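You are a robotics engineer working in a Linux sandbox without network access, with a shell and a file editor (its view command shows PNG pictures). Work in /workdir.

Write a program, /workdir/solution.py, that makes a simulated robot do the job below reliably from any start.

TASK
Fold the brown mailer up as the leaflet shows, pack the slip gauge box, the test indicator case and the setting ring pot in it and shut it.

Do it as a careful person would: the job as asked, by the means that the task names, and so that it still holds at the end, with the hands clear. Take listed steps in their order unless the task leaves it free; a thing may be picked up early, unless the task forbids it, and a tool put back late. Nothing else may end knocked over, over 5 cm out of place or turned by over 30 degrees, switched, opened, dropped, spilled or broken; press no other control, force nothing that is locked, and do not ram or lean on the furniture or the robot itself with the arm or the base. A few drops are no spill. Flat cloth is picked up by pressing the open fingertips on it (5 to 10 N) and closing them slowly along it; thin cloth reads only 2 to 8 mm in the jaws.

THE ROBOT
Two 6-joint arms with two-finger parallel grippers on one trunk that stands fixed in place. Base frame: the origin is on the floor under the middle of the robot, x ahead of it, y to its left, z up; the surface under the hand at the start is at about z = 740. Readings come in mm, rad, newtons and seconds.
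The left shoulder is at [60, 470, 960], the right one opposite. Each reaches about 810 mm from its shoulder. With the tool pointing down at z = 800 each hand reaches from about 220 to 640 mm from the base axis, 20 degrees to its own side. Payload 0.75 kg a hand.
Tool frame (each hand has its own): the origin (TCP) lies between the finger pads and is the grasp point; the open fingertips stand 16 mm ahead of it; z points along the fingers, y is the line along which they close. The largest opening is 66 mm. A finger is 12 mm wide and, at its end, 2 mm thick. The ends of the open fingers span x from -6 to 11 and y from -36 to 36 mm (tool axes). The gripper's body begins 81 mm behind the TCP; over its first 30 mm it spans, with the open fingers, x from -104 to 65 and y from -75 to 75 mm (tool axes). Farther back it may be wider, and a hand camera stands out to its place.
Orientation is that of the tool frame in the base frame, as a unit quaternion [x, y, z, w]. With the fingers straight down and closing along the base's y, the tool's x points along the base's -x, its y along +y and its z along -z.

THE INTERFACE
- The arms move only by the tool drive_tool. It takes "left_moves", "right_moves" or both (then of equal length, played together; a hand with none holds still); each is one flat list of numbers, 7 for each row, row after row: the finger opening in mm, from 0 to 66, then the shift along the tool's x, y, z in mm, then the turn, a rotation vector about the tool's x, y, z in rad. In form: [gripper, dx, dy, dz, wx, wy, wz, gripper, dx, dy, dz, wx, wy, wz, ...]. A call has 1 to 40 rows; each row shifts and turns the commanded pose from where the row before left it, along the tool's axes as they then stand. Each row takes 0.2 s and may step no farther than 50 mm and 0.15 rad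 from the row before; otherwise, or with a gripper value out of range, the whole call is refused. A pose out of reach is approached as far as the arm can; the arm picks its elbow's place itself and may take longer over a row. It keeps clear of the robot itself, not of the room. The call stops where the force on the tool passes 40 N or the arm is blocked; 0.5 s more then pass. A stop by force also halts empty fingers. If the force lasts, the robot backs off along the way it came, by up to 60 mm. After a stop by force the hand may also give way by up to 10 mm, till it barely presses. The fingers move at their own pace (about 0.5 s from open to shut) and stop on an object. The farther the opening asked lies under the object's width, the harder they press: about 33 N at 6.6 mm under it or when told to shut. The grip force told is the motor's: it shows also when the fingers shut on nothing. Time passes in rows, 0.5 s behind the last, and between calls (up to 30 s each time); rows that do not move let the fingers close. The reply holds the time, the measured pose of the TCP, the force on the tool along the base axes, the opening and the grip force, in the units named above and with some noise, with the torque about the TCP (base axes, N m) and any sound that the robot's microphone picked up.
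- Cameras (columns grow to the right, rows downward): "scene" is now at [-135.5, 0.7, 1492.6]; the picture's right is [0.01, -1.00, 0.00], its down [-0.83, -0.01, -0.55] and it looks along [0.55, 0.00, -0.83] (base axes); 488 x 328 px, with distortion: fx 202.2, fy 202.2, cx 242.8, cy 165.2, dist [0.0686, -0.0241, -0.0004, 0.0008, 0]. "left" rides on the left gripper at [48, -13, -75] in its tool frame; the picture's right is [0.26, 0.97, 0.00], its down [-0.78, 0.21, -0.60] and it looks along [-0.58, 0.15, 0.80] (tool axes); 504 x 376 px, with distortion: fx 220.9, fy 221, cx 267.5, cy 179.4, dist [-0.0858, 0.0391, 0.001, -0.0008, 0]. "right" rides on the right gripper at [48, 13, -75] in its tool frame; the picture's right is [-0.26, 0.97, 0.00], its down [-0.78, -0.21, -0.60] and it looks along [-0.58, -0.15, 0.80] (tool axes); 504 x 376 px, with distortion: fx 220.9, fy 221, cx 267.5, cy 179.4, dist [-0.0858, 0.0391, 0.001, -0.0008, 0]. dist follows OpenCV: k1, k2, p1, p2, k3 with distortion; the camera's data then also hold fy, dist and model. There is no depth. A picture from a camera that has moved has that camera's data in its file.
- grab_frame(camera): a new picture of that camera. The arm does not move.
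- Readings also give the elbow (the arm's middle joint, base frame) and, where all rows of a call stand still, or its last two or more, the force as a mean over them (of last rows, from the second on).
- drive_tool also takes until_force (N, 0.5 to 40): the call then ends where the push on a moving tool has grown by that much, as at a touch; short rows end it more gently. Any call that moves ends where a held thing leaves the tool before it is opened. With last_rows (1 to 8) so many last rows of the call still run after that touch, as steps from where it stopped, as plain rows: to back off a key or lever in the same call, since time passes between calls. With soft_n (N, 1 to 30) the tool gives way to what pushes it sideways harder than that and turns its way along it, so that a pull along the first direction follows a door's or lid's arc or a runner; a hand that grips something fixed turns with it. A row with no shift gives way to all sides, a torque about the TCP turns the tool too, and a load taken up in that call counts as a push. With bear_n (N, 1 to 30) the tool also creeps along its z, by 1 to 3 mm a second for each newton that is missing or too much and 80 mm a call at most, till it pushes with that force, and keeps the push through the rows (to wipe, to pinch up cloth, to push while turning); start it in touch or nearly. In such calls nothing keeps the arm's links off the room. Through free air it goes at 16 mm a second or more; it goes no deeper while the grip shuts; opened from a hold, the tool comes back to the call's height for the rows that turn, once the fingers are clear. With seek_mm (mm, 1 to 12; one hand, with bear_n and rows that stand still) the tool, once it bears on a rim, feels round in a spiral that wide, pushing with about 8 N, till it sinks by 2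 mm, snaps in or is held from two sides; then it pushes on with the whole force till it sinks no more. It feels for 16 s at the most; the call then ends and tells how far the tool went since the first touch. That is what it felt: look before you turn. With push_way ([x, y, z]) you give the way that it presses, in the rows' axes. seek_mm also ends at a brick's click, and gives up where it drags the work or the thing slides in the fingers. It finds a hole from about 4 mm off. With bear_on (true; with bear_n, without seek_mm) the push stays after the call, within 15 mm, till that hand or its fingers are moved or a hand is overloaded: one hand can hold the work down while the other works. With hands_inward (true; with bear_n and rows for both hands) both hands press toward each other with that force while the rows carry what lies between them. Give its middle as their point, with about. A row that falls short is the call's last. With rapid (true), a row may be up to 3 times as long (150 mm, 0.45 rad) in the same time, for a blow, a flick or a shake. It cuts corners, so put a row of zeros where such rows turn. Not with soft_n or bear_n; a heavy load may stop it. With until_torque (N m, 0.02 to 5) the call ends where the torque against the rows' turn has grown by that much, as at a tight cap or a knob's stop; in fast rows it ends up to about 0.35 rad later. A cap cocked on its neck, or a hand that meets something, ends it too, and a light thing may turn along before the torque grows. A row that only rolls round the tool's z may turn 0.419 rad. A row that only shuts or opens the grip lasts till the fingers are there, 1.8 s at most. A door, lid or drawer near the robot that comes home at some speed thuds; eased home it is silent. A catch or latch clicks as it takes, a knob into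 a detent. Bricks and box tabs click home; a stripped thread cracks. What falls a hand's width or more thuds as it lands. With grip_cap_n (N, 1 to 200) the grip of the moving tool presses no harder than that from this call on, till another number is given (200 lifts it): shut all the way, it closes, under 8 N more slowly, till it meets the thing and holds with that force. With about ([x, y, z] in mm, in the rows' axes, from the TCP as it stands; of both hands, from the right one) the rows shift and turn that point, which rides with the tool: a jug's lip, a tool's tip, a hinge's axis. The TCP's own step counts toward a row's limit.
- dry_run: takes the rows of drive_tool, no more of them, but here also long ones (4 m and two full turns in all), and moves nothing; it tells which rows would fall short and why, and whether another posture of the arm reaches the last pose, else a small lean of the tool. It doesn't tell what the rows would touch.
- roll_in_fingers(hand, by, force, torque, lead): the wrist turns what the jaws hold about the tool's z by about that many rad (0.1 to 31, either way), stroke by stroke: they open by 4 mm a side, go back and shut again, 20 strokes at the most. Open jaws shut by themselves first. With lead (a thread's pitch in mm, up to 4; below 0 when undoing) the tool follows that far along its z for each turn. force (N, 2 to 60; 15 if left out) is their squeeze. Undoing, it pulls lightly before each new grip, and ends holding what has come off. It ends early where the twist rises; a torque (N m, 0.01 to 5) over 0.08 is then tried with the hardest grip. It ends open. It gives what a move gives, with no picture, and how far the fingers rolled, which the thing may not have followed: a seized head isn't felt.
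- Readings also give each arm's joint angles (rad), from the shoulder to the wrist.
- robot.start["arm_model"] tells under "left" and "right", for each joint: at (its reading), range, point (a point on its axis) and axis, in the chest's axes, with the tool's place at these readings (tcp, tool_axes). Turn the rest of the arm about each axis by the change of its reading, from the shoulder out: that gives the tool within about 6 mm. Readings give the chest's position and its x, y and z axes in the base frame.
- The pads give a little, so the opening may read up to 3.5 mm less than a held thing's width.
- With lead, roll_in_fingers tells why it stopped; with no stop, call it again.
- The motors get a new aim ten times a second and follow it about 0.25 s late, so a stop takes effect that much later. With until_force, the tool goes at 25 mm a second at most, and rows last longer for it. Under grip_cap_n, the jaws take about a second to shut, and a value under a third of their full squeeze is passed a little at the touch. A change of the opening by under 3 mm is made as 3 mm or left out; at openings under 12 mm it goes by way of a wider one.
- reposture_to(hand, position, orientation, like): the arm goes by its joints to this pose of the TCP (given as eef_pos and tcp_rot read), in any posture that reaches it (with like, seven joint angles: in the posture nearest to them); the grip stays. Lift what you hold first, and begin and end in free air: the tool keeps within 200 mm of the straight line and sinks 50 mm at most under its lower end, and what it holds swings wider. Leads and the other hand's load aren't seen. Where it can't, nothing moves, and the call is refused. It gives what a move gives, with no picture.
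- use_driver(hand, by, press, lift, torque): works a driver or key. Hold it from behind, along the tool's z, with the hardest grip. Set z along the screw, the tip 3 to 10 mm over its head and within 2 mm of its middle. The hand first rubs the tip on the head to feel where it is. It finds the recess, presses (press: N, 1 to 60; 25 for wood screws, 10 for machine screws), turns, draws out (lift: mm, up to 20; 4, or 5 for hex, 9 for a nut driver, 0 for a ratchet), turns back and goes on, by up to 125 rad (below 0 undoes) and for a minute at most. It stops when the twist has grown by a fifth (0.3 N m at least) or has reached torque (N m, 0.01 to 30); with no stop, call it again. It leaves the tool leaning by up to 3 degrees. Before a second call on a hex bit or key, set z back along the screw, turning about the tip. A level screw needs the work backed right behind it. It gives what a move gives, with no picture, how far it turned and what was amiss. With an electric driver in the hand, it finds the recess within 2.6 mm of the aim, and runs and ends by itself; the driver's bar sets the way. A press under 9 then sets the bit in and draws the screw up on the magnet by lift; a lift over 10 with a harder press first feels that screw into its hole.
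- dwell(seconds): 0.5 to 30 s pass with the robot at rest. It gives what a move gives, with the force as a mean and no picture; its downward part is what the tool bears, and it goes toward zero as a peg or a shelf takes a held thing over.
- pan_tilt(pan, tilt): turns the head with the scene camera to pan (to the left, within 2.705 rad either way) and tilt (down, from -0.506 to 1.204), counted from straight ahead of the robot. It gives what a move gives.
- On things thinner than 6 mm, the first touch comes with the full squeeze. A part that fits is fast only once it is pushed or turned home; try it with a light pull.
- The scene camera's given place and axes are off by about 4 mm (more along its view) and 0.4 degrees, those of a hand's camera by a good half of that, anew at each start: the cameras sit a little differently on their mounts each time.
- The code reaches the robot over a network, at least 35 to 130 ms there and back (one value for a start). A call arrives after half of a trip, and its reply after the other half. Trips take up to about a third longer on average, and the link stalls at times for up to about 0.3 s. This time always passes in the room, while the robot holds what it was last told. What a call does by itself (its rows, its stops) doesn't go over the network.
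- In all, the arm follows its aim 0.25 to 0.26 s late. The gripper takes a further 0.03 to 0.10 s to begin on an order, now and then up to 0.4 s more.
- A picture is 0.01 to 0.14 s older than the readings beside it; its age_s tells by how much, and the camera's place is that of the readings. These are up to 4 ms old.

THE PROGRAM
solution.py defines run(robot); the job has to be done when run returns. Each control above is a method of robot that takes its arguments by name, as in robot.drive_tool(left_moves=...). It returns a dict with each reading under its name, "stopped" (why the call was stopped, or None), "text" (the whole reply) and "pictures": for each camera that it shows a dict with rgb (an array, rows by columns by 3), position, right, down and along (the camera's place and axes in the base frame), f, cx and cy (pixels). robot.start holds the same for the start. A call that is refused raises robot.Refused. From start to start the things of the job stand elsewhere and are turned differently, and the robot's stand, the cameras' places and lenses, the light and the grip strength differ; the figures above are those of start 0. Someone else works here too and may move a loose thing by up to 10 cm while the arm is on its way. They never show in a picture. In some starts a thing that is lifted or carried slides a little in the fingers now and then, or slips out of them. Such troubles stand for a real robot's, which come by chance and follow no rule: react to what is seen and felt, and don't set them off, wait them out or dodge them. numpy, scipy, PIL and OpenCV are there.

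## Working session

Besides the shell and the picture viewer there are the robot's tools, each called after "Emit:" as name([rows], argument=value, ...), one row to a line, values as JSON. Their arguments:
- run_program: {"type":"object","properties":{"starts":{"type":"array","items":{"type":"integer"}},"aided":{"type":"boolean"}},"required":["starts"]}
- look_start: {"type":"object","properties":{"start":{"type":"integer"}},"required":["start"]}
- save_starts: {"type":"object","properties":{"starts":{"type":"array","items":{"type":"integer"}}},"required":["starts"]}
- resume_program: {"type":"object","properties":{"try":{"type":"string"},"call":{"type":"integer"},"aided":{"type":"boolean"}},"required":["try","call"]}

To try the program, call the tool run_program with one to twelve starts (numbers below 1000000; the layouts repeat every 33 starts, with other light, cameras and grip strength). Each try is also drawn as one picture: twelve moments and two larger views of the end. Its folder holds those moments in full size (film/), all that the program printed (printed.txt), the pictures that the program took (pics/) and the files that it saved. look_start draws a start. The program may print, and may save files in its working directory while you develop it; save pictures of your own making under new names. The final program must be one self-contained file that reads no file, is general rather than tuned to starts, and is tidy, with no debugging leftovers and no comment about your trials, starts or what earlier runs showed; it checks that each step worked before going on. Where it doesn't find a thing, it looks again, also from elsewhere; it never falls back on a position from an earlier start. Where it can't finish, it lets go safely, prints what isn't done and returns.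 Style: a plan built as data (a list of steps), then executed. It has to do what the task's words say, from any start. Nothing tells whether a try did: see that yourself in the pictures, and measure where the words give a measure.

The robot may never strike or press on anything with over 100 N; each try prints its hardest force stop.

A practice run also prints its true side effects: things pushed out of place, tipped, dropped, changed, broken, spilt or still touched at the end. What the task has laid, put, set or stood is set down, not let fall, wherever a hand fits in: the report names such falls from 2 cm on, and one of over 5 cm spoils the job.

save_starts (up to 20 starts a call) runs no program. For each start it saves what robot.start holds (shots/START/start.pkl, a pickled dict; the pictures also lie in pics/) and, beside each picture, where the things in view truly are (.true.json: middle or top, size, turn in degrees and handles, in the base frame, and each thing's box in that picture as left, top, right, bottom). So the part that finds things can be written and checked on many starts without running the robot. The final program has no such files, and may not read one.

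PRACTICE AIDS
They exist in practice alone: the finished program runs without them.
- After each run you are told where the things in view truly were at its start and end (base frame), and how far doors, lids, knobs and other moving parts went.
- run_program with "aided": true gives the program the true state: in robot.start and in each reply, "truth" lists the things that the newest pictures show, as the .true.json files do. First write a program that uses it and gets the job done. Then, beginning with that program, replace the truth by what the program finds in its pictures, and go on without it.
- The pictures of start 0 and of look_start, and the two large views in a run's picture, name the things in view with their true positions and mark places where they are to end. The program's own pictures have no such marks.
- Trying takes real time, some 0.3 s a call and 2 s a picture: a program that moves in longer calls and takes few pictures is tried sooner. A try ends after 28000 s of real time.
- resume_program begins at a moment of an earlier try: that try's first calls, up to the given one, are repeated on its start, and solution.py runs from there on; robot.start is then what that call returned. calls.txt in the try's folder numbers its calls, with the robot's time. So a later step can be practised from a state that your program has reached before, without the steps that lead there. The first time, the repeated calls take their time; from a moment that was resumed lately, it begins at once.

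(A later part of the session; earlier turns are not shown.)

```bash
cd /workdir && cat src/p7_pack.py
```

```text
# -------------------------------------------------------------------------------------- packing it

# Its size and its label's (see block), its ranges of warmth and greenness, and where and how far
# rolled inward it is set down in the box.
Item = namedtuple('Item', 'name size label warmth greenness spot roll')
ITEMS = (Item('slip gauge box', (72, 42, 20, 4), (50, 14, 0, 0), (0.28, 2), (-0.35, 0.25), (55, 3), -18),
         Item('test indicator case', (66, 46, 21, 5), (40, 20, 0, 0), (0.4, 3), (-3, -0.4), (-53, 3), 18),
         Item('setting ring pot', (42, 42, 21, 21), (22, 22, 0, 11), (-3, -0.35), (-0.4, 0.4), (2, -3), 0))


def find_item(job, item, view, guess, distance):
    """The place of a thing by its colour and its white label, and how clear it is."""
    colour = (cv2.inRange(view.warmth, *item.warmth) & cv2.inRange(view.greenness, *item.greenness)) / 255
    pale = (soft(abs(view.warmth - 0.05), 0.28, 0.18) * soft(abs(view.greenness), 0.25, 0.15)
            * (view.light > 0.5 * np.percentile(view.light, 75)))
    free = on_map(np.minimum(job.support + 40, job.clutter + 20), view.ground()) > 0
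    layers = ((block(item.size, 6, TRAY_FLOOR), -0.5), (block(item.size, 0, TRAY_FLOOR), 1),
              (block(item.label, 0, TRAY_FLOOR + item.size[2]), -2))
    found = seek_layers(view, (colour - pale) * free, layers, guess, distance, range(0, 180, 10) if item.roll else [0], 2)
    DEV.item(job, item, view, guess, distance, found)  #dev
    return found


def locate(job, item):
    """Looks for a thing with the left hand's camera: on the tray, then elsewhere on the bench."""
    tray, home, box = (vec(*place[:2], BENCH) for place in (job.tray, job.tray_home, job.place))
    for target in (tray - 30 * X, box - 45 * X, (tray + box) / 2, tray + 110 * X, home - 70 * X, home + 90 * X):
        T = viewpoint(job.left, target, 0, 85, 0, 330)
        if T is not None:
            job.left.travel(job.local(T), 66)
            job.rig.wait(0.5)
            place, clearness = find_item(job, item, job.view(job.left), target, 230)
            if clearness > 0.33:
                return place
    return None


def at_its_spot(job, item, place):
    x, y, yaw = place_of(job.local(on_bench(*place))) - (*item.spot, 90)
    return abs(x) < 8 and abs(y) < 12 and abs(wrap(yaw, 180)) < 10 if item.roll else abs(x) < 20 and abs(y) < 22


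def carrying_path(job, item, place):
    """The poses of the hand from the grasp of a thing, low over the bench, to its spot in the box."""
    arm, width, grasp = job.left, item.size[1], aim(9.5 * UP, 90, 62)
    spot = vec(item.spot[0] + (0, 3, -3)[job.attempt % 3], item.spot[1], CARD)
    down = shifted(hinged(np.sign(item.roll) * width / 2 * X, Y, item.roll) @ grasp, spot)
    inward = 3 * np.sign(item.roll) * X
    above = shifted(down, inward + (0, -14, 68))

    def path(choice):
        lying = job.local(on_bench(*place[:2], place[2] + choice[0]))
        poses = [shifted(lying @ hinged(12 * UP, Y, choice[1]) @ grasp, z * UP) for z in (TRAY_FLOOR, 72)]
        if poses[0][0, 3] < -150:
            via = between(poses[1], above, 0.7)
            poses.append(pose(via[:3, :3], (-150, -45, via[2, 3])))
        return [*poses, above, shifted(down, inward + 26 * UP), down]

    def ease(choice):
        poses = path(choice)[:-2]
        poses = [between(a, b, share) for a, b in zip(poses, poses[1:]) for share in (0, 0.25, 0.5, 0.75, 1)]
        joints = [arm.solve(job.rig.frame @ T) for T in poses]
        if min(map(arm.margin, joints)) < 0.08 or np.abs(np.diff(joints, axis=0)).max() > 0.8:
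            return -np.inf
        balls = vec(*(arm.balls(q, width + 16) for q in joints))
        fingers = (job.mailer_distance(balls[0, :8, :3] + 12 * UP) - balls[0, :8, 3]).min()
        room = min(job.rig.room(balls[:, 8:], vec((0, 0, 0, 0))).min(), 3 * fingers + 12, 12)
        return room - abs(choice[1]) / 4 - abs(joints[0][3]) - np.abs(joints[0] - joints[-1]).max()
    choice = max(itertools.product((-90, 90) if item.roll else range(0, 360, 30), (0, -15, 15)), key=ease)
    if np.isinf(ease(choice)):
        raise Setback(f'the {item.name} is out of reach')
    DEV.say('grasp', choice, '%.0f' % ease(choice))  #dev
    return path(choice)


def pick_up(job, item, place):
    """Grips a thing after a close look at it; gives the path on which it is to be carried."""
    arm, width = job.left, item.size[1]
    grasp = carrying_path(job, item, place)[0]
    arm.travel(shifted(grasp, 80 * UP - 25 * unit(grasp[:3, 2] * (1, 1, 0))), 66)
    job.rig.wait(0.5)
    place, clearness = find_item(job, item, job.view(arm), place, 36)
    path = carrying_path(job, item, place)
    if clearness < 0.33:
        raise Setback(f'the {item.name} is not where it was')
    arm.travel(shifted(path[0], 55 * UP), width + 18)
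    arm.move(shifted(path[0], 22 * UP))
    arm.learn()
    arm.move(path[0], step=10)
    if arm.held_up > 7 or abs(arm.set_grip(0) - width + 1) > 3.5:
        raise Setback(f'the {item.name} is not between the fingers')
    DEV.st('grip', arm)  #dev
    return path


def pack(job, item):
    """Takes a thing from where it lies and sets it down in the box, or else back where it was."""
    arm, width = job.left, item.size[1]
    job.stand_aside(job.right)
    place = locate(job, item)
    if place is None:
        raise Setback(f'the {item.name} is not in sight')
    if not at_its_spot(job, item, place):
        path = pick_up(job, item, place)
        try:
            arm.move(*path[1:-2], carrying=True, step=24)
            job.glance(arm)
            arm.move(path[-2], carrying=True)
            arm.learn(0.8 * (arm.held_up < 7))
            arm.move(shifted(path[-1], -UP), step=8, carrying=True)
            DEV.st('down', arm)  #dev
            if arm.width < width - 5 or arm.held_up > 9:
                raise Setback(f'the {item.name} has not come down at its spot')
        except Setback:
            if arm.width > width - 5:
                arm.move(shifted(arm.goal, (path[1] - arm.goal)[2, 3] * UP), *path[2:-3], path[1], path[0], step=15)
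            raise
        arm.set_grip(width + 5)
        inward = np.sign(item.roll) * X
        arm.move(shifted(path[-1], 4 * inward + 20 * UP), shifted(path[-1], 20 * inward + (0, -45, 110)))
        job.rig.wait(0.5)
        place, clearness = find_item(job, item, job.view(arm), apply(job.rig.frame, (*item.spot, 0)), 36)
        DEV.say('item', apply(inverse(DEV.place()), DEV.truth[item.name]['centre']), wrap(DEV.truth[item.name]['yaw'] - place_of(DEV.place())[2] - 90, 180), DEV.truth[item.name].get('tilt'), loud=True) if DEV.truth else 0  #dev
        if clearness < 0.3 or not at_its_spot(job, item, place):
            raise Setback(f'the {item.name} is not seen at its spot')
    job.notes.add(item.name)


# ------------------------------------------------------------------------------------- shutting it

def fold_tuck(job):
    """Creases the tuck flap between the fingers, while the other hand holds the lid by its side."""
    arm, holder, lid = job.right, job.left, job.angles['lid']

    def hold(*args, **options):
        return at_flap(flap_frame(job, -1, lid, 170), 15, -1, *args, **options)

    def flap(*args, **options):
        return at_flap(flap_frame(job, 0, lid), 30, -1, *args, **options)
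    start = job.angles['tuck']
    holder.travel(hold(75, 18, 36).pose, 36)
    job.glance(holder)
    holder.move(hold(-12, 18, 36))
    pinch(holder, 'the lid')
    holder.move(hold(-12, force=-6 * UP))
    DEV.st('hold', holder)  #dev
    arm.travel(flap(62, 18, 36, start).pose, 36)
    arm.move(flap(12, 18, 36, start))
    pinch(arm, 'the tuck flap')
    job.rig.move({holder: [hold(-12, force=vec(0, 2, -6))], arm: [flap(12, turn=a) for a in np.linspace(start, 92, 8)]})
    DEV.st('p92', arm)  #dev
    job.rig.wait(5)
    arm.move(*(flap(12, turn=a) for a in (80, 65, 54)))
    arm.set_grip(30)
    arm.move(flap(70, 15, 30, 54))
    holder.move(hold(-12))
    holder.set_grip(24)
    holder.move(hold(65, 12, 24))
    job.angles['tuck'] = 52


def on_lid(job, angle, y, gap=0, force=0):
    """The right hand's shut fingers on the sloping lid, at a given y."""
    frame = job.frames(lid=angle)['lid']
    point = apply(frame, (20, 109.5, 0))
    point = point + frame[:3, 1] * (y - point[1]) / frame[1, 1] + gap * UP
    T = aim(ZERO, 190, 45)
    corner = max((vec(x, w, 16) for x in (-2, 8) for w in (-2, 2)), key=lambda c: T[:3, :3] @ c @ frame[:3, 2])
    return Way(shifted(T, point - apply(T, corner)), -force * UP)


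def fold_wings(job):
    """Creases the lid and both wings, and lowers the lid so that the wings stay inside the walls."""
    def both(path, **options):
        job.rig.move({arm: path(-arm.side) for arm in job.arms}, **options)

    def wing(s, lid, *args, y=168, lean=15, **options):
        return at_flap(flap_frame(job, s, lid, y), -lean * s, -s, *args, **options)

    def sweep(s, lid, angle, force=None):
        """The inside finger, come round to the wing's outside, wedges it toward the other finger."""
        r, d = 32, ramp(angle, (0, 45, 90, 150), (8, 4, 1.5, 2))
        u, n = r * cos(angle) + d * sin(angle), r * sin(angle) - d * cos(angle)
        if force is None:
            force = flap_frame(job, s, lid)[:3, :3] @ vec(-sin(angle), 0, cos(angle)) * 3 * soft(angle, 60, 80)
        return wing(s, lid, u, n, ramp(angle, (0, 70, 95), (10, n + 16, n + 4)), force=force, y=180, lean=22)

    def leave(s):
        return [wing(s, 46, u, n, 38, y=180, lean=22) for u, n in ((0, 30), (20, 28), (50, 28))]
    def bend(angles):
        both(lambda s: [wing(s, ramp(max(angles.values()), (60, 90), (10, 2)), 12, turn=a) for a in np.linspace(bent[s], angles[s], 7)[1:]])
        bent.update(angles)
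    start = job.angles['lid']
    bent = {s: job.angles[f'{SIDES[s]} wing'] for s in SIDES}
    for arm in job.arms:
        arm.travel(shifted(wing(-arm.side, start, 100, 15, 30, bent[-arm.side]).pose, 30 * UP), 30, wrist=-1)
    job.glance(job.left)
    both(lambda s: [wing(s, start, u, 15, 30, bent[s]) for u in (60, 12)])
    both(lambda s: [wing(s, start, 12, turn=bent[s])], settle=4)
    if not all(0.7 < arm.width < 6 for arm in job.arms):
        raise Setback('a wing is not between the fingers')
    DEV.st('pinch', job.left)  #dev
    if max(bent.values()) < 20:
        both(lambda s: [wing(s, a, 12, force=vec(0, -soft(a, 10, 16), -5)) for a in (start, 8, 16, 24, 32, 20, 10)])
    DEV.st('L10', job.left)  #dev
    for s in SIDES:
        bend({s: 108, -s: 60})
        job.rig.wait(SETTING_TIME)
        DEV.st('p108', job.arms[s > 0])  #dev
        bend({s: 60, -s: 60})
    both(lambda s: [wing(s, 10, 12, 12, 24, 60)], settle=2)
    both(lambda s: [wing(s, 10, 60, 12, 24, 60), wing(s, 10, 64, 12, 24, 30), wing(s, 10, 46, 18, 24)])
    DEV.st('off', job.left)  #dev
    both(lambda s: [sweep(s, 10, a) for a in (55, 65, 75, 90, 100, 112)])
    DEV.st('w112', job.left)  #dev
    both(lambda s: [sweep(s, a, 112, vec(-3 * s, -1, -2)) for a in (15, 25, 35, 46)])
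    DEV.st('L46', job.left)  #dev
    job.angles.update({'lid': 46, 'left wing': 100, 'right wing': 100})
    job.right.move(*leave(1))
    job.right.travel(on_lid(job, 46, -5, 35).pose, 0, wrist=-1)
    job.right.move(on_lid(job, 46, -5, 0, 2), step=12)
    DEV.st('handed', job.right)  #dev
    job.left.move(*leave(-1), shifted(leave(-1)[-1].pose, vec(-60, -30, 30)))
    job.right.move(*(on_lid(job, a, -5, 0, 3) for a in (52, 62, 72)), step=10)
    job.rig.wait(3)
    DEV.st('pushed', job.right)  #dev
    job.right.move(on_lid(job, 55, -5, 0, 1), on_lid(job, 42, -5), on_lid(job, 40, -5, 40))
    job.angles.update({'lid': 40, 'left wing': 88, 'right wing': 88})


def shut_lid(job):
    """Steers the tuck flap behind the front wall with one finger and closes the lid with the other."""
    arm, backstop = job.left, job.right
    lid, tuck = job.angles['lid'], job.angles['tuck']

    def behind(y, z, force=0):
        T = tool(ZERO, heading(180, 52) - np.tan(np.radians(12)) * Y, -Y)
        return Way(with_finger(T, -UP, 60, vec(28, y, z)), -force * UP)

    def fork(dip):
        return tool(ZERO, heading(90, dip) + 0.3 * X, -X)

    def steer(a, b, r, grip, gap=0):
        """The front finger on the tuck flap, with the lid at the angle a and the flap at b."""
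        frames = job.frames(lid=a, tuck=b)
        point = apply(frames['tuck'], (0, 219 + r, -gap))
        push = ramp(b, (tuck, 92), (0, 175)) / r
        weight = max(0, ramp(a, (40, 70), (20, 220)) - push * (r + 109.5 * cos(b))) / 75 * (grip < 45)
        force = frames['tuck'][:3, :3] @ vec(0, ramp(b, (60, 100), (-0.4, 0)), 1) * push
        T = with_finger(fork(ramp(b, (50, 105), (86, 76))), -Y, grip, point)
        return Way(shifted(T, T[:3, 2]), force + frames['lid'][:3, 2] * weight, grip)

    def close(a, grip, dip, force, gap=0):
        frame = job.frames(lid=a)['lid']
        return Way(with_finger(fork(dip), Y, grip, apply(frame, (0, 182, -gap))), force * frame[:3, 2], grip)
    backstop.travel(behind(78, 60).pose, 60)
    arm.travel(shifted(steer(lid, tuck, 32, 50, 25).pose, 20 * UP), 50)
    job.glance(arm)
    backstop.move(behind(72, 20), behind(66, 8), step=20)
    backstop.learn()
    backstop.move(behind(62, 6), behind(62, 0), behind(62, 0, 10), step=4)
    arm.move(steer(lid, tuck, 32, 50, 10))
    arm.learn()
    DEV.st('stop', backstop)  #dev
    top = max(lid + 2, 50)
    for b in np.linspace(tuck, 104, 5):
        arm.move(steer(ramp(b, (tuck, 76), (lid, top)), b, 32, 50), step=10)
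        DEV.st('t%.0f' % b, arm)  #dev
        arm.learn(0.5)
    arm.move(Way(arm.goal, job.rig.frame[:3, :3].T @ arm.force), grip=38, settle=2)
    for a, b in ((52, 116), (58, 116), (64, 116), (69, 114), (73, 110)):
        if a > lid:
            arm.move(steer(a, b, 38 * cos(a - 14) / sin(b), 38), step=10)
            DEV.st('%d/%d' % (a, b), arm)  #dev
            arm.learn(0.5)
    arm.trim = np.zeros(6)
    arm.move(close(74, 46, 76, 2.5), close(76, 56, 78, 3))
    DEV.st('away', arm)  #dev
    for a, force in ((82, 4), (87, 5), (90, 8), (90, 12)):
        arm.move(close(a, 56, 80, force), settle=2)
        DEV.st('L%d' % a, arm)  #dev
    job.rig.wait(SETTING_TIME)
    if arm.held_up < 7.5:
        job.notes.add('lid pressed home')
    job.rig.move({arm: [close(90, 56, 80, 0), close(90, 56, 80, 0, 80)], backstop: [behind(62, 0), behind(78, 60)]})
    job.angles.update(lid=91, tuck=88)


def in_trays_way(job):
    """How far the box has to go to the right, so that the tray can come back."""
    box = apply(job.rig.frame, block((200, 116, 0, 0)))
    return box[:, 1].max() + 35 - apply(on_bench(*job.tray_home), block(TRAY))[:, 1].min()


def push_box(job):
    arm, distance = job.left, min(in_trays_way(job) + 10, 220)
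    job.stand_aside(job.right)
    arm.travel(aim((-135, 0, 45), 0, 50), 66)
    job.glance(arm)
    arm.move(aim((-115, 0, 18), 0, 50), aim((distance - 102, 0, 18), 0, 50), step=12)
    arm.move(aim((distance - 130, 0, 50), 0, 50))
    job.rig.frame = job.rig.frame @ pose(None, distance * X)


def return_tray(job):
    look_at_tray(job)
    slide_tray(job, job.tray_home)
    look_at_tray(job)
```

```bash
cd /workdir && cat src/p3_mailer.py src/p4_vision.py
```

```text
# -------------------------------------------------------------------------------------- the mailer

CARD = 3.0
SIDES = {-1: 'left', 1: 'right'}
Panel = namedtuple('Panel', 'parent point axis outline')


def mailer_panels():
    """The flat blank: each panel with its parent, its crease and its outline."""
    def across(parent, y, half):
        return Panel(parent, vec(0, y, CARD / 2), X * np.sign(y),
                     vec(*half, *((-u, v) for u, v in half[::-1] if u)))

    def along(parent, side, x, outline):
        return Panel(parent, vec(side * x, 0, CARD / 2), -side * Y, vec(*outline) * (side, 1))

    panels = {
        'base': across(None, 1, [(98, -56.5), (98, 56.5)]),
        'front': across('base', -56.5, [(0, -98.6), (7.6, -101.4), (11.3, -109.6), (95, -109.6),
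                                        (95, -56.5)]),
        'back': across('base', 56.5, [(95, 56.5), (95, 109.5)]),
        'lid': across('back', 109.5, [(87, 109.5), (87, 219)]),
        'tuck': across('lid', 219, [(82, 219), (82, 246), (80, 253), (76, 259), (70, 263.2),
                                    (63, 265.2)])}
    ear = vec((95, 59.3), (146.7, 63), (146.7, 92), (123, 105.2), (95, 107.7))
    wing = [(87, 112.7), (99, 116.2), (106, 122), (114, 130.6), (122, 142.6), (130.6, 158.6),
            (130.6, 196.9), (87, 212.4)]
    inner = [(158.2, 53.5), (208.6, 50.5), (208.6, 40), (211.2, 39), (211.2, 20), (208.6, 19)]
    for s, side in SIDES.items():
        panels.update({
            f'{side} front ear': along('front', s, 95, ear * (1, -1)),
            f'{side} back ear': along('back', s, 95, ear),
            f'{side} wing': along('lid', s, 87, wing),
            f'{side} outer': along('base', s, 98.3, [(98.3, -56.5), (151.3, -56.5), (151.3, 56.5),
                                                     (98.3, 56.5)]),
            f'{side} top': along(f'{side} outer', s, 151.3, [(151.3, -54), (158.2, -54), (158.2, 54),
                                                             (151.3, 54)]),
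            f'{side} inner': along(f'{side} top', s, 158.2, inner + [(u, -v) for u, v in inner[::-1]])})
    return panels


PANELS = mailer_panels()
CREASES = list(PANELS)[1:]
LOCKED_WALL = (90, 80, 99)
WALL_SHAPES = ((0, 0, 0), (25, 5, 5), (48, 15, 15), (52, 45, 45), LOCKED_WALL)


def named(side, *parts):
    return [f'{SIDES[side]} {part}' for part in parts]


def folded(angles, place=np.eye(4)):
    """Each panel's frame (in which it has the flat blank's coordinates) at given crease angles."""
    frames = {'base': place}
    for name in CREASES:
        parent, point, axis, _ = PANELS[name]
        angle = angles.get(name, 0)
        frames[name] = frames[parent] @ hinged(point, axis, angle) if angle else frames[parent]
    return frames


def card_distance(frames, points):
    distances = []
    for name, frame in frames.items():
        p, outline = apply(inverse(frame), points), PANELS[name].outline
        distances.append(norm(p - np.clip(p, (*outline.min(0), 0), (*outline.max(0), CARD))))
    return np.min(distances, 0)


def carries(crease, panel):
    """Whether a panel turns with a crease."""
    return panel == crease or panel != 'base' and carries(crease, PANELS[panel].parent)


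def boxed_in(crease, angles):
    """Whether a crease is held by the box: a wing's under the lowered lid, or a rolled wall's."""
    if 'top' in crease:
        return min(angles[crease], angles[crease.replace('top', 'outer')]) > 75
    return 'wing' in crease and angles['lid'] > 50


def rim_points():
    """Points along all outlines: the number of the panel, the place and the outward direction."""
    rows = []
    loops = [(i, panel.outline, 1) for i, panel in enumerate(PANELS.values())]
    for i, loop, sense in loops + [(0, slot, -1) for slot in SLOTS]:
        sense *= np.sign(cv2.contourArea(np.float32(loop), True))
        for a, b in zip(loop, np.roll(loop, -1, 0)):
            count, (dx, dy) = max(1, round(norm(b - a) / 6)), sense * unit(b - a)
            rows += [(i, *a + (b - a) * (k + 0.5) / count, CARD / 2, dy, -dx, 0) for k in range(count)]
    rows = vec(*rows)
    return rows[:, 0].astype(int), rows[:, 1:4], rows[:, 4:]


def panel_map():
    """The flat blank as a picture of panel numbers, two pixels to the mm."""
    numbers = np.full((1120, 1120), -1, np.int16)
    for i, loop in [*enumerate(panel.outline for panel in PANELS.values()), *((-1, s) for s in SLOTS)]:
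        cv2.fillPoly(numbers, [np.int32(np.round((loop + 280) * 2))], i)
    return numbers


SLOTS = [vec((-2.6, -11.7), (2.6, -11.7), (2.6, 11.7), (-2.6, 11.7)) + (x, y)
         for x in (-91.3, 91.3) for y in (-30, 30)]
RIM_PANELS, RIM_POINTS, RIM_NORMALS = rim_points()
PANEL_MAP = panel_map()
PANEL_DEPTH = ndimage.distance_transform_edt(ndimage.binary_closing(PANEL_MAP >= 0, iterations=8)) / 2
CARRIED = np.array([[carries(crease, panel) for panel in PANELS] for crease in CREASES])
ALL_PANELS = np.ones(len(PANELS), bool)


def inside_blank(points):
    """How far points lie inside the rim of the flat blank."""
    return ndimage.map_coordinates(PANEL_DEPTH, (points[:, 1::-1].T + 280) * 2, order=0)


def meetings(frames, eye, points):
    """For each panel and point, the share of the way from the eye at which the panel is met."""
    T = vec(*map(inverse, frames.values()))
    start, rays = (T[:, :3, :3] @ eye + T[:, :3, 3])[..., None], T[:, :3, :3] @ (points - eye).T
    shares = []
    for height in (0, CARD):
        share = (height - start[:, 2]) / (rays[:, 2] + 1e-9)
        u, v = (np.clip((start[:, i] + share * rays[:, i] + 280.25) * 2, 0, 1119).astype(int)
                for i in (0, 1))
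        met = (PANEL_MAP[v, u] == np.arange(len(T))[:, None]) & (share > 0)
        shares.append(np.where(met, share, np.inf))
    return np.minimum(*shares)


# ---------------------------------------------------------------------------------------- pictures

def soft(value, low, high):
    return np.clip((value - low) / (high - low), 0, 1)


def moved_by(T, change):
    """A pose shifted and turned about its own origin, both along the base's axes."""
    return pose((twist(change[3:]) @ T)[:3, :3], T[:3, 3] + change[:3])


def bench_grid(middle, half, step):
    x, y = np.mgrid[-half:half + 1e-6:step, -half:half + 1e-6:step]
    return np.stack([middle[0] + x, middle[1] + y, np.full(x.shape, BENCH)], -1)


def paint(grid, outline, value, image):
    """Fills an outline on the bench in an image that belongs to a grid."""
    cells = (outline[:, 1::-1] - grid[0, 0, 1::-1]) / (grid[1, 0, 0] - grid[0, 0, 0])
    return cv2.fillPoly(image, [np.int32(cells * 16)], value, shift=4)


class View:
    """A picture without its distortion, its camera's pose, and how unsure that is (mm, degrees)."""

    def __init__(self, picture, camera, slack):
        self.camera, self.slack = camera, np.repeat([slack[0], np.radians(slack[1])], 3)
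        self.lens = vec((picture['f'], 0, picture['cx'] - 0.5), (0, picture['fy'], picture['cy'] - 0.5),
                        (0, 0, 1))
        plain = cv2.undistort(np.float32(picture['rgb']), self.lens, vec(*picture['dist']))
        red, green, blue = cv2.split(cv2.GaussianBlur(plain, (0, 0), 0.6) + 8)
        self.light, self.tint = (red + green + blue) / 3, red - blue
        self.warmth, self.greenness = np.log(red / blue), np.log(green ** 2 / red / blue)
        self.known = np.float32(plain.any(2))
        tan = soft(self.warmth, 0.14, 0.24) * soft(abs(self.greenness - 0.1), 0.26, 0.18)
        other = np.maximum.reduce([soft(-self.warmth, 0.14, 0.24), soft(self.warmth, 0.24, 0.34),
                                   soft(self.light / np.percentile(self.light, 80), 0.64, 0.84)])
        self.card = np.float32(tan - (1 - tan) * other)     # 0 on the dark grey of the robot

    @property
    def eye(self):
        return self.camera[:3, 3]

    def pixels(self, points):
        seen = (points - self.eye) @ self.camera[:3, :3] @ self.lens.T
        return seen[..., :2] / np.maximum(seen[..., 2:], 10)

    def sample(self, image, points):
        """The values of an image at a two-dimensional array of points."""
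        return cv2.remap(image, np.float32(self.pixels(points)), None, cv2.INTER_LINEAR)

    def hide(self, points, margin):
        """Takes what lies behind a convex body for unknown."""
        hull = cv2.convexHull(np.int32(np.clip(self.pixels(points), -3000, 3000)))
        cv2.fillConvexPoly(self.known, hull, 0)
        cv2.polylines(self.known, [hull], True, 0, 2 * margin)
        self.card *= self.known

    def shadow(self, points):
        """The points of the bench that lie behind given ones."""
        return self.eye + (points - self.eye) * (self.eye[2] - BENCH) / (self.eye[2] - points[..., 2:])

    def ground(self):
        """For each pixel, the point of the bench's plane that it shows."""
        v, u = np.indices(self.card.shape)
        rays = np.dstack([u, v, np.ones_like(u)]) @ np.linalg.inv(self.lens).T @ self.camera[:3, :3].T
        return self.eye + rays * (BENCH - self.eye[2]) / np.minimum(rays[..., 2:], -0.05)

    def outline(self, points):
        """The outline on the bench of what a convex body covers."""
        return cv2.convexHull(np.float32(self.shadow(points)[:, :2]))[:, 0]

    def seek(self, evidence, shapes_at, guess, distance, yaws, step):
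        """The place near a guess at which shapes on the bench agree best with evidence, and how well."""
        stamps = {yaw: shapes_at(on_bench(*guess[:2], yaw)) for yaw in yaws}
        size = max(norm(shape[:, :2] - guess[:2]).max() for shapes in stamps.values() for shape, _ in shapes)
        size, distance = step * np.ceil(size / step), step * np.ceil(distance / step)
        seen = self.sample(np.float32(evidence * self.known), bench_grid(guess, size + distance, step))
        grid, best = bench_grid(guess, size, step), (None, -np.inf)
        for yaw, shapes in stamps.items():
            stamp = np.zeros(grid.shape[:2], np.float32)
            for shape, value in shapes:
                paint(grid, shape, value, stamp)
            scores = cv2.matchTemplate(seen, stamp, cv2.TM_CCORR) / np.abs(stamp).sum()
            if scores.max() > best[1]:
                cell = vec(*np.unravel_index(scores.argmax(), scores.shape))
                best = vec(*guess[:2] + cell * step - distance, yaw), scores.max()
        return best

    def rim(self, frames, panels=ALL_PANELS):
        """The rim points in sight: which, where, the way across the rim, and whether card is behind."""
        T = vec(*frames.values())[RIM_PANELS]
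        points = np.einsum('nij,nj->ni', T[:, :3, :3], RIM_POINTS) + T[:, :3, 3]
        outward, face = np.einsum('nij,nj->ni', T[:, :3, :3], RIM_NORMALS), T[:, :3, 2]
        sight = self.eye - points
        face = -face * np.sign((sight * face).sum(1) * (sight * outward).sum(1))[:, None]
        points += face * CARD / 2
        across = unit(np.cross(sight, np.cross(face, outward)))
        across *= np.sign((across * (outward + face)).sum(1))[:, None]
        depth = (points - self.eye) @ self.camera[:3, 2]
        across *= depth[:, None] / self.lens[0, 0]
        half = vec(*self.card.shape[::-1]) / 2
        inside = (abs(self.pixels(points) - half) < half + 20).all(1)
        chosen = np.flatnonzero((depth > 40) & inside & panels[RIM_PANELS])
        points, across = points[chosen], across[chosen]
        beside = meetings(frames, self.eye, points + 2 * across).min(0)
        behind = (np.minimum(beside, 9) - 1)[:, None] * sight[chosen]
        free = (beside > 1) & (norm(behind) > 8) & (abs(((2 * across - behind) * face[chosen]).sum(1)) > 5)
        free |= np.isinf(beside)
        free &= (1 - meetings(frames, self.eye, points).min(0)) * norm(sight[chosen]) < 6
        return chosen[free], points[free], across[free], np.isfinite(beside[free])

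    def profiles(self, points, across, backed, reach):
        """Pixel offsets across the rim, and for each point how much each looks like the rim."""
        steps = np.arange(-reach - 2, reach + 2.1, 0.5)
        probes = points[:, None] + steps[:, None] * across[:, None]
        card, tint, light = (self.sample(image, probes) for image in (self.card, self.tint, self.light))
        inside, outside, level = card[:, :-8] > 0.3, card[:, 8:], light[:, 4:-4] + 20
        paling, shading = (image[:, 3:-5] - image[:, 5:-3] for image in (tint, light))
        strength = np.where(backed[:, None], np.hypot(shading, paling / 2) * (self.sample(self.known, probes)[:, 8:] > 0.9),
                            np.maximum(paling, 0) * (outside < -0.3))
        middle = np.abs(card[:, len(steps) // 2 + np.r_[-4, 4]]) > 0.3
        return steps[4:-4], strength * inside / level, middle[:, 0] & (middle[:, 1] | backed)

    def misses(self, frames, reach):
        """The rim points that are found, with the way across and how many pixels off they lie."""
        chosen, points, across, backed = self.rim(frames)
        if not len(chosen):
            return chosen, points, across, np.zeros(0), 0
        steps, strength, seen = self.profiles(points, across, backed, reach)
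        best = (strength * np.exp(-0.5 * (steps / reach) ** 2)).argmax(1)
        weights = strength ** 2 * (abs(steps - steps[best, None]) <= 1.5)
        found = (strength[np.arange(len(best)), best] > 0.04) & (~backed | (reach <= 4))
        misses = weights[found] @ steps / weights[found].sum(1)
        share = (abs(misses[~backed[found]]) < 1.5).sum() / max(1, (seen & ~backed | found & ~backed).sum())
        return chosen[found], points[found], across[found], misses, share


Fit = namedtuple('Fit', 'place angles cameras spread information shares count')


def fit_rim(views, place, angles, spread, reaches):
    """Fits the mailer's place and creases, and the cameras, to the rim in the pictures.

    spread tells how unsure x, y, yaw and each crease are beforehand.
    """
    given = [view.camera for view in views]
    start = np.r_[place, [angles.get(name, 0) for name in CREASES], np.zeros(6 * len(views))]
    prior = np.diag(np.concatenate([np.maximum(spread, 1e-3), *(view.slack for view in views)]) ** -2.0)
    state, size = start.copy(), 3 + len(CREASES)
    for reach in reaches:
        frames = folded(dict(zip(CREASES, state[3:])), on_bench(*state[:3]))
        axes = vec(UP, *(frames[name][:3, :3] @ PANELS[name].axis for name in CREASES)) * np.radians(1)
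        pivots = vec(frames['base'][:3, 3], *(apply(frames[name], PANELS[name].point) for name in CREASES))
        slopes, misses, shares = [], [], []
        for i, view in enumerate(views):
            own = slice(size + 6 * i, size + 6 * i + 6)
            view.camera = moved_by(given[i], state[own])
            chosen, points, across, miss, share = view.misses(frames, reach)
            per_mm = across / (across ** 2).sum(1, keepdims=True)
            slope = np.zeros((len(chosen), len(state)))
            slope[:, :2] = per_mm[:, :2]
            slope[:, 2:size] = np.einsum('nki,ni->nk', np.cross(axes, points[:, None] - pivots), per_mm)
            slope[:, 3:size] *= CARRIED.T[RIM_PANELS[chosen]]
            slope[:, own] = -np.c_[per_mm, np.cross(points - view.eye, per_mm)]
            slopes, misses, shares = slopes + [slope], misses + [miss], shares + [share]
        slope, miss, change = np.vstack(slopes), np.concatenate(misses), np.zeros(len(state))
        for tolerance in np.geomspace(reach, max(0.7, reach / 5), 6):
            weighted = slope.T / (1 + ((miss - slope @ change) / tolerance) ** 2) / max(1.5, reach / 2) ** 2
            information = weighted @ slope
            change = np.linalg.solve(information + prior, weighted @ miss - prior @ (state - start))
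        state = state + change
    cameras = []
    for view, camera, change in zip(views, given, state[size:].reshape(-1, 6)):
        view.camera = camera
        cameras.append(moved_by(camera, change))
    return Fit(state[:3], dict(zip(CREASES, state[3:])), cameras,
               np.sqrt(np.diag(np.linalg.inv(information + prior)))[:size], information, shares, len(miss))


def outlines(frames):
    return [apply(frame, np.c_[PANELS[name].outline, np.full(len(PANELS[name].outline), CARD / 2)])
            for name, frame in frames.items()]


def seek_mailer(view, angles, guess, distance, yaws):
    def shapes_at(place):
        return [(view.shadow(outline), 1) for outline in outlines(folded(angles, place))]
    return view.seek(view.card, shapes_at, guess, distance, yaws, 5)


def block(size, grown=0, base=0):
    """Points on the edges of a box with rounded corners: length, width, height and corner radius."""
    length, width, height, radius = size
    turns = np.arange(0, 360, 90)[:, None] + np.linspace(0, 90, 4)
    radius = max(radius, -grown)
    middles = vec((1, 1), (-1, 1), (-1, -1), (1, -1))[:, None] * (length / 2 - radius, width / 2 - radius)
    ring = (middles + (radius + grown) * np.stack([cos(turns), sin(turns)], -1)).reshape(-1, 2)
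    return np.vstack([np.c_[ring, np.full(len(ring), z)] for z in (base, base + height)])


def rim_of(size):
    """Points close together all round the foot of a block."""
    ring = block(size)[:16]
    return np.vstack([np.linspace(a, b, 1 + int(norm(b - a) / 10)) for a, b in zip(ring, np.roll(ring, -1, 0))])


def seek_layers(view, evidence, layers, guess, distance, yaws, step):
    """The place of a thing that is given as bodies with the evidence due on each, and how clear it is."""
    def shapes_at(place):
        return [(view.outline(apply(place, points)), value) for points, value in layers]
    place, _ = view.seek(evidence, shapes_at, guess, distance, yaws, step)
    turns = np.arange(-6, 7, 1.5) if len(yaws) > 1 else vec(0)
    return view.seek(evidence, shapes_at, place, 2 * step, place[2] + turns, step / 3)


def off_bench(view):
    """1 where the picture shows something that is neither bench nor card, else -1."""
    blue = view.light * np.exp(-view.warmth / 2)
    bright = soft(blue / np.median(blue[view.warmth < -0.4]), 0.8, 0.9)
    bench = soft(-view.warmth, 0.12, 0.2) * np.maximum(bright, soft(-view.warmth, 0.4, 0.5))
    return 1 - 2 * np.maximum(bench, view.card)


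def camera_of(picture):
    axes = np.column_stack([picture[name] for name in ('right', 'down', 'along')])
    return pose(Rotation.from_matrix(axes).as_matrix(), picture['position'])


def agreement(views, frames, moving):
    """How well the pictures bear the mailer out, by the card it covers and the moving panels' rims."""
    total, shapes = 0, outlines(frames)
    for view in views:
        mask = np.zeros(view.card.shape, np.float32)
        for shape in shapes:
            cv2.fillPoly(mask, [np.int32(np.clip(view.pixels(shape), -2000, 2000) * 16)], 1, shift=4)
        total += np.vdot(mask, view.card) * norm(view.eye - frames['base'][:3, 3]) / view.lens[0, 0] / 25
        _, points, across, backed = view.rim(frames, moving)
        if len(points):
            _, strength, seen = view.profiles(points, across, backed, 1.5)
            total += (soft(strength.max(1), 0.02, 0.09) - 0.35) @ seen
    return total


def likeliest(views, place, angles, creases, options):
    """The angles, with some creases as expected or as in one of the options, that fit the pictures best."""
    def score(option):
        return agreement(views, folded(option, place), CARRIED[CREASES.index(creases[0])]) + 7 * (option is angles)
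    return max([angles, *({**angles, **dict(zip(creases, option))} for option in options)], key=score)


def scan_creases(views, place, angles, creases):
    """The angles with the given creases tried all over their range."""
    for side in SIDES:
        wall = named(side, 'outer', 'top', 'inner')
        if wall[0] in creases:
            angles = likeliest(views, place, angles, wall, WALL_SHAPES)
    for name in [name for name in CREASES if name in creases and 'inner' not in name] * 2:
        if not boxed_in(name, angles):
            together = [name, name.replace('top', 'inner')] if 'top' in name else [name]
            tried = np.arange(-50 * ('ear' in name), 111, 5 / len(together))
            angles = likeliest(views, place, angles, together, zip(tried, tried))
    return angles
```

```bash
cd /workdir && cat src/p1_geometry.py src/p2_arms.py
```

```text
"""Folds the brown mailer, packs the three gauges in it and shuts it.

Lengths are in mm, forces in N, moments in N mm, hinge and aiming angles in degrees and joint angles
in rad. The mailer's frame has its origin on the bench under the middle of the base, x to the right,
y toward the lid and z up. The job itself is the list PLAN at the end of the file.
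"""
import contextlib
import itertools
import re
from collections import namedtuple

import cv2
import numpy as np
from scipy import ndimage, optimize
from scipy.spatial.transform import Rotation


# ---------------------------------------------------------------------------------------- geometry

X, Y, UP = np.eye(3)
ZERO = np.zeros(3)
BENCH = 740.0
ramp = np.interp


class Setback(Exception):
    """Something did not go as it should; the step is looked at again and repeated."""


def vec(*values):
    return np.array(values, float)


def sin(degrees):
    return np.sin(np.radians(degrees))


def cos(degrees):
    return np.cos(np.radians(degrees))


def norm(v):
    return np.linalg.norm(v, axis=-1)


def unit(v):
    return np.asarray(v, float) / norm(v)[..., None]


def wrap(degrees, period=360):
    return (degrees + period / 2) % period - period / 2


def pose(rotation=None, position=ZERO):
    T = np.eye(4)
    if rotation is not None:
        T[:3, :3] = rotation
    T[:3, 3] = position
    return T


def twist(turn, position=ZERO):
    """The pose given by a rotation vector in rad and a shift."""
    return pose(cv2.Rodrigues(np.array(turn, float))[0], position)


def turn_of(T):
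    return Rotation.from_matrix(T[:3, :3]).as_rotvec()


def inverse(T):
    return pose(T[:3, :3].T, -T[:3, :3].T @ T[:3, 3])


def apply(T, points):
    return np.asarray(points, float) @ T[:3, :3].T + T[:3, 3]


def shifted(T, shift):
    return pose(T[:3, :3], T[:3, 3] + shift)


def hinged(point, axis, degrees):
    """The turn about a line."""
    T = twist(unit(axis) * np.radians(degrees))
    return shifted(T, point - apply(T, point))


def between(T0, T1, share):
    return shifted(T0 @ twist(share * turn_of(inverse(T0) @ T1)), share * (T1 - T0)[:3, 3])


def on_bench(x, y, yaw):
    return twist(np.radians(yaw) * UP, (x, y, BENCH))


def place_of(T):
    """x, y and yaw of a pose on the bench."""
    return vec(T[0, 3], T[1, 3], np.degrees(np.arctan2(T[1, 0], T[0, 0])))


def near(place, other, distance, turn):
    return norm((place - other)[:2]) < distance and abs(wrap(place[2] - other[2])) < turn


def heading(azimuth, dip):
    return vec(cos(azimuth) * cos(dip), sin(azimuth) * cos(dip), -sin(dip))


TIP = vec(3, 0, 16)


def tool(point, along, camera_side, tip=TIP):
    """The tool pose that points one way, has its camera on a given side and its tip at a point."""
    z = unit(along)
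    y = unit(np.cross(z, camera_side))
    R = np.column_stack([np.cross(y, z), y, z])
    return pose(R, point - R @ tip)


def aim(point, azimuth, dip, roll=0, tip=TIP, side=1):
    """The tool pose by its angles; roll 0 has the camera underneath, side -1 mirrors in x."""
    azimuth = azimuth if side > 0 else 180 - azimuth
    along = heading(azimuth, dip)
    camera_side = apply(hinged(ZERO, along, roll * side), heading(azimuth, dip + 90))
    return tool(vec(side, 1, 1) * point, along, camera_side, tip)


def finger(T, toward, grip):
    """In tool axes, the tip of the finger that lies toward a direction."""
    return TIP + Y * grip / 2 * np.sign(T[:3, 1] @ toward)


def with_finger(T, toward, grip, point):
    """The tool turned as T with the tip of the finger that lies toward a direction at a point."""
    return shifted(T, point - apply(T, finger(T, toward, grip)))


# ---------------------------------------------------------------------------------------- the arms

LOW = vec(-3.05, -1.815, 0.035, -3.05, -1.83, -3.05)
HIGH = vec(3.05, 1.22, 3.106, 3.05, 2.199, 3.05)
ELBOW = vec(59.55, 0, 300)
FOREARM, HAND = 300.0, 199.7
MASSES = vec(0, 0.79, 0.32, 0.41, 0.11, 0.85)
MASS_CENTRES = vec((0, 0, 0), (20, 0, 200), (0, 0, 105), (0, 0, 50), (0, 0, 45), (-15, 0, -100))
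COMPLIANCE = vec(15, 3.3, 3.8, 10, 7, 40) / 1000
FINGER_BALLS = ((3, 2, 10, 6), (0, 6, -6, 11), (-2, 11, -28, 18), (-5, 15, -58, 25))
HAND_BALLS = [(-5, y, -97, 34) for y in (-50, -17, 17, 50)] + [
    (-72, 0, -130, 42), (42, 0, -91, 33), (0, 0, -135, 46), (0, 0, -190, 46)]

# A point of a path: the tool's pose, the force that it is to exert there, and the finger opening.
Way = namedtuple('Way', 'pose force grip', defaults=(ZERO, None))


class Arm:
    """One arm: its kinematics, its calibration and where it has been sent."""

    def __init__(self, rig, name, side):
        self.rig, self.name, self.side = rig, name, side
        self.shoulder = vec(60, 470 * side, 960)
        self.lens_mount = tool(vec(47.7, -12.7 * side, -75), vec(-0.5764, 0.153 * side, 0.8027),
                               vec(0.2566 * side, 0.9665, 0), ZERO) @ twist(-0.0015 * X)
        self.offsets = np.zeros(6)      # the true joint angles less their readings
        self.mount_error = np.eye(4)
        self.grip = 66.0
        self.rest()

    def links(self, q):
        s = self.side
        joints = ((-s * UP, self.shoulder), (Y, ZERO), (Y, ELBOW), (-s * UP, 200 * UP),
                  (Y, (FOREARM - 200) * UP), (-s * UP, HAND * UP))
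        frames = [twist(axis * angle, at) for (axis, at), angle in zip(joints, q)]
        return list(itertools.accumulate(frames, np.matmul))

    def forward(self, q):
        return self.links(q)[-1]

    def solve(self, T, near=None, wrist=1):
        """The joint angles for a pose: those nearest to given ones, or with the wrist bent one way."""
        w = T[:3, 3] - HAND * T[:3, 2] - self.shoulder
        upper = norm(ELBOW)
        c = (w @ w - upper ** 2 - FOREARM ** 2) / (2 * upper * FOREARM)
        if abs(c) > 1:
            return None
        yaw, bend, lead = np.arctan2(w[1], w[0]), np.arccos(c), np.arctan2(ELBOW[0], ELBOW[2])
        lift = (np.arctan2(norm(w[:2]), w[2]) - lead
                - np.arctan2(FOREARM * np.sin(bend), upper + FOREARM * c))
        M = (twist(yaw * UP) @ twist((lift + bend + lead) * Y)).T @ T
        s = self.side
        both = [vec(-s * yaw, lift, bend + lead, -s * np.arctan2(k * M[1, 2], k * M[0, 2]),
                    k * np.arccos(np.clip(M[2, 2], -1, 1)), -s * np.arctan2(k * M[2, 1], -k * M[2, 0]))
                for k in (wrist, -wrist)]
        return both[0] if near is None else min(both, key=lambda q: np.abs(q - near).sum())

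    def margin(self, q):
        """How far true joint angles are from their limits and from the stretched arm."""
        if q is None:
            return -1.0
        q = q - self.offsets
        return min((q - LOW).min(), (HIGH - q).min(), q[2] - 0.4)

    def can(self, *poses, wrist=1):
        """Whether the hand can go through poses one after the other, with some room at its joints."""
        joints = [self.solve(self.rig.frame @ T, wrist=wrist) for T in poses]
        return min(map(self.margin, joints)) > 0.08 and np.abs(np.diff(joints, axis=0)).max() < 1.5

    def loads(self, q, force=ZERO):
        """For each joint: its sag, its lag by friction, and how far it yields to a force at the tip."""
        links = self.links(q)
        s = self.side
        axes = vec(*(T[:3, 1] if i in (1, 2, 4) else -s * T[:3, 2] for i, T in enumerate(links)))
        origins = vec(*(T[:3, 3] for T in links))
        moments = vec(*(m * apply(T, c) for m, T, c in zip(MASSES, links, MASS_CENTRES)))
        levers = np.cumsum(moments[::-1], 0)[::-1] - np.cumsum(MASSES[::-1])[::-1, None] * origins
        weight = (np.cross(levers / 1000, -9.81 * UP) * axes).sum(1)
        return vec(vec(1, 0, 8, 0, 0, 1) + vec(0, 2.3, 0, 10, 8, 40) * weight,
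                   vec(1.7, 5 + 1.1 * abs(weight[1]), 6.4, 3.8, 4, 2.2),
                   COMPLIANCE * (np.cross(axes, apply(links[-1], TIP) - origins) @ force)) / 1000

    def aim_for(self, q, force):
        """The command under which the soft joints rest at q while the tip exerts a force."""
        sag, lag, give = self.loads(q, force)
        self.drag = np.clip(self.drag + (q + give - self.strained) / 0.002, -1, 1)
        self.q, self.force, self.strained = q, force, q + give
        self.command = self.forward(self.strained + self.drag * lag - sag + self.trim)
        return self.command

    def holding_command(self):
        """The command that the robot takes after a stop: the one that keeps the arm where it is."""
        q = self.reading()
        return self.forward(q - self.loads(q)[0])

    def reading(self):
        """The joint readings, refined by the reading of the tool's position."""
        reply = self.rig.reply
        q = np.delete(vec(*reply[self.name + '_joint angles']), 2)
        finer = self.solve(pose(self.forward(q)[:3, :3], reply[self.name + '_eef_pos']), q)
        return q if finer is None or np.abs(finer - q).max() > 0.006 else finer

    def rest(self):
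        """Takes the measured pose for the commanded one, as the robot does after a stop."""
        self.q = self.strained = self.reading()
        self.drag, self.trim, self.force = np.zeros(6), np.zeros(6), ZERO
        self.command, self.adrift = self.holding_command(), True

    def learn(self, share=1.0):
        """Corrects the coming commands by how far the arm now rests from where it was sent."""
        self.trim = self.trim + share * (self.q - self.reading())

    @property
    def goal(self):
        return inverse(self.rig.frame) @ self.forward(self.q + self.offsets)

    @property
    def at(self):
        return inverse(self.rig.frame) @ self.forward(self.reading() + self.offsets)

    @property
    def width(self):
        return self.rig.reply[self.name + '_grip_width']

    @property
    def held_up(self):
        """How far above its goal the hand has come to rest."""
        return (self.at - self.goal)[2, 3]

    @property
    def felt(self):
        return norm(vec(*self.rig.reply[self.name + '_wrist_force']))

    @property
    def other(self):
        return self.rig.right if self.side > 0 else self.rig.left

    def balls(self, q, grip):
        """Balls (x, y, z, radius) that cover the hand and the forearm."""
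        links = self.links(q)
        fingers = [(x, k * (grip / 2 + y), z, r) for k in (-1, 1) for x, y, z, r in FINGER_BALLS]
        hand, forearm = vec(*fingers, *HAND_BALLS), vec(*((0, 0, z, 42) for z in range(0, 241, 60)))
        hand[:, :3], forearm[:, :3] = apply(links[5], hand[:, :3]), apply(links[2], forearm[:, :3])
        return np.vstack([hand, forearm])

    def move(self, *ways, grip=None, **options):
        if grip is not None:
            self.grip = grip
        self.rig.move({self: ways}, **options)

    def set_grip(self, grip):
        """Opens or shuts the fingers where the hand stands and gives the opening that they reach."""
        self.move(Way(self.goal, self.rig.frame[:3, :3].T @ self.force), grip=grip, settle=3)
        return self.width

    def jump(self, q):
        """Goes by the joints to true joint angles; this also sets the command absolutely."""
        self.trim, self.adrift = np.zeros(6), False
        T = self.aim_for(q - self.offsets, ZERO)
        self.rig.call('reposture_to', hand=self.name, position=T[:3, 3].tolist(),
                      orientation=Rotation.from_matrix(T[:3, :3]).as_quat().tolist(),
                      like=np.insert(self.q, 2, 0).tolist())

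    def raised(self, q, height):
        """Joint angles on the way straight up from q, drawn in where the arm would be too short."""
        T, path = self.forward(q), [q]
        inward = unit((self.shoulder - T[:3, 3]) * (1, 1, 0))
        for z in np.arange(30, height + 1, 30):
            options = (self.solve(shifted(T, z * UP + d * inward), path[-1]) for d in (0, z / 2))
            step = next((o for o in options if self.margin(o) > 0 and abs(o - path[-1]).max() < 0.5
                         and o[4] * np.sign(q[4]) > min(0.15, abs(q[4]))), None)
            if step is None:
                return None
            path.append(step)
        return path

    def route(self, goal, grip):
        """A way to true joint angles that keeps clear: up, across by the joints, and down."""
        start = self.q + self.offsets
        other = self.other.balls(self.other.q + self.other.offsets, self.other.grip)
        ups = {h: self.raised(start, h) for h in (0, 60, 120, 210)}
        downs = {h: self.raised(goal, h) for h in (0, 60, 120, 210)}
        aside = self.solve(aim((300, 330 * self.side, 1060), -25 * self.side, 70))
        best, best_room = None, -8
        for up, down, detour in sorted(itertools.product(ups, downs, (0, 400)), key=sum):
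            if ups[up] is None or downs[down] is None:
                continue
            across = [ups[up][-1], *([aside] if detour else []), downs[down][-1]]
            steps = (np.linspace(a, b, 14)[1:] for a, b in zip(across, across[1:]))
            path = np.vstack([ups[up], *steps, downs[down][::-1]])
            balls = vec(*(self.balls(q, grip) for q in path))
            room = self.rig.room(balls, other)
            gone = np.r_[0, np.cumsum(norm(np.diff(balls[..., :3], axis=0)).mean(1))]
            wanted = np.minimum(20, np.minimum(room[0] + gone / 6, room[-1] + (gone[-1] - gone) / 6) - 3)
            if (room - wanted).min() > best_room:
                best, best_room = (ups[up], across, downs[down][::-1]), (room - wanted).min()
            if best_room >= 0:
                break
        if best is None:
            raise Setback(f'the {self.name} hand has no clear way')
        return best

    def travel(self, T, grip=None, wrist=1):
        """Goes through free air to a pose."""
        goal = self.solve(self.rig.frame @ T, wrist=wrist)
        if self.margin(goal) < 0:
            raise Setback(f'the {self.name} hand cannot reach')
        grip = self.grip if grip is None else grip
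        up, across, down = self.route(goal, max(grip, self.grip, self.width))
        self.trim = np.zeros(6)
        pending = up[1:]
        for a, b in zip(across, across[1:]):
            if a[4] * b[4] > 0 and min(abs(a[4]), abs(b[4])) > 0.25:
                A, B = self.forward(a), self.forward(b)
                rows = max(norm(turn_of(inverse(A) @ B)) / 0.2, norm((A - B)[:3, 3]) / 60,
                           np.abs(a - b).max() / 0.22)
                pending += list(np.linspace(a, b, int(rows) + 2)[1:])
            else:
                self.follow(pending, grip)
                self.jump(b)
                pending = []
        self.follow(pending + down[1:], grip)

    def follow(self, path, grip):
        if path or grip != self.grip:
            poses = [inverse(self.rig.frame) @ self.forward(q) for q in path]
            self.move(*poses or [self.goal], grip=grip, step=42, turn=0.13)


class Rig:
    """Both arms. Paths are given in the frame self.frame."""

    def __init__(self, robot):
        self.robot, self.reply = robot, robot.start
        self.frame = np.eye(4)
        self.obstacles = []     # functions that give the distance of points from a thing
        self.clicks = 0
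        self.left, self.right = Arm(self, 'left', 1), Arm(self, 'right', -1)
        self.arms = (self.left, self.right)

    def call(self, name, **arguments):
        try:
            reply = getattr(self.robot, name)(**arguments)
        except self.robot.Refused as refusal:
            for arm in self.arms:
                arm.rest()
            raise Setback(f'refused: {refusal}')
        DEV.called(self, name, arguments, reply)  #dev
        if 'left_eef_pos' in reply:
            self.reply = reply
        self.clicks += sum(line.count('click') for line in reply['text'].splitlines() if 'heard' in line)
        return reply

    def wait(self, seconds):
        self.call('dwell', seconds=seconds)

    def room(self, balls, other):
        """For each set of balls, its least distance from the bench, the stand and everything else."""
        centres = balls[..., :3]
        stand = np.hypot(np.maximum(centres[..., 0] - 165, 0), np.maximum(centres[..., 2] - 850, 0))
        distances = [centres[..., 2] - BENCH - 15, stand,
                     (norm(centres[..., None, :] - other[:, :3]) - other[:, 3]).min(-1)]
        distances += [distance(centres) for distance in self.obstacles]
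        return (np.min(distances, 0) - balls[..., 3]).min(-1)

    def commands(self, paths, step, turn):
        """For each row, each arm's opening and commanded pose; the arms keep in time."""
        rows = []
        for i in range(max(map(len, paths.values()))):
            legs, count = {}, 1
            for arm, ways in paths.items():
                way = ways[min(i, len(ways) - 1)]
                way = way if isinstance(way, Way) else Way(way)
                a = Way(arm.forward(arm.q + arm.offsets), arm.force, arm.grip)
                b = Way(self.frame @ way.pose, self.frame[:3, :3] @ way.force,
                        arm.grip if way.grip is None else way.grip)
                legs[arm] = a, b
                count = max(count, norm((a.pose - b.pose)[:3, 3]) / step, norm(a.force - b.force) / 4,
                            norm(turn_of(inverse(a.pose) @ b.pose)) / turn)
            done = 0
            while done < 1 - 1e-9:
                for part in (1, 2, 4, 8, 16):
                    share = min(1, done + 1 / np.ceil(count - 1e-6) / part)
                    joints = {arm: arm.solve(between(a.pose, b.pose, share), arm.q)
                              for arm, (a, b) in legs.items()}
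                    for arm, q in joints.items():
                        if arm.margin(q) < 0:
                            raise Setback(f'the {arm.name} hand cannot follow its path')
                    if all(abs(q - arm.offsets - arm.q).max() < 0.25 for arm, q in joints.items()):
                        break
                done = share
                for arm, (a, b) in legs.items():
                    arm.grip = a.grip + (b.grip - a.grip) * share
                    arm.aim_for(joints[arm] - arm.offsets, a.force + (b.force - a.force) * share)
                rows.append({arm: (arm.grip, arm.command) for arm in self.arms})
        return rows

    def move(self, paths, step=34.0, turn=0.11, settle=0, carrying=False):
        """Moves one or both arms along lists of poses or Ways."""
        before = {arm: dict(vars(arm)) for arm in self.arms}
        try:
            rows = self.commands(paths, step, turn)
        except Setback:
            for arm in self.arms:
                vars(arm).update(before[arm])
            raise
        rows += rows[-1:] * settle
        told, moving = {arm: before[arm]['command'] for arm in self.arms}, list(paths)
        while rows:
            moves, sent = {arm.name + '_moves': [] for arm in moving}, []
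            while rows and len(sent) < 40:
                changes = {arm: inverse(told[arm]) @ rows[0][arm][1] for arm in moving}
                size = max(max(norm(T[:3, 3]) / 49, norm(turn_of(T)) / 0.145) for T in changes.values())
                for arm, change in changes.items():
                    change = between(np.eye(4), change, 1 / max(1, np.ceil(size)))
                    told[arm] = told[arm] @ change
                    numbers = (np.clip(rows[0][arm][0], 0, 66), *change[:3, 3], *turn_of(change))
                    moves[arm.name + '_moves'] += map(float, numbers)
                sent.append(rows.pop(0) if size <= 1 else rows[0])
            reply = self.call('drive_tool', **moves)
            stopped = reply['stopped'] or ''
            shortfalls = vec((0, 0), *re.findall(r'short by ([\d.]+) mm and ([\d.]+) rad', reply['text']))
            if 'left the tool' in stopped and not carrying:
                rows = sent[int(re.search(r'row (\d+)', stopped)[1]) - 1:] + rows
                told, moving = {arm: arm.holding_command() for arm in self.arms}, self.arms
            elif stopped or (shortfalls > (5, 0.09)).any():
                for arm in self.arms:
                    arm.rest()
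                raise Setback(stopped.split(';')[0] or 'a pose was out of reach')
            if stopped or shortfalls.any():
                self.left.adrift = self.right.adrift = True
```

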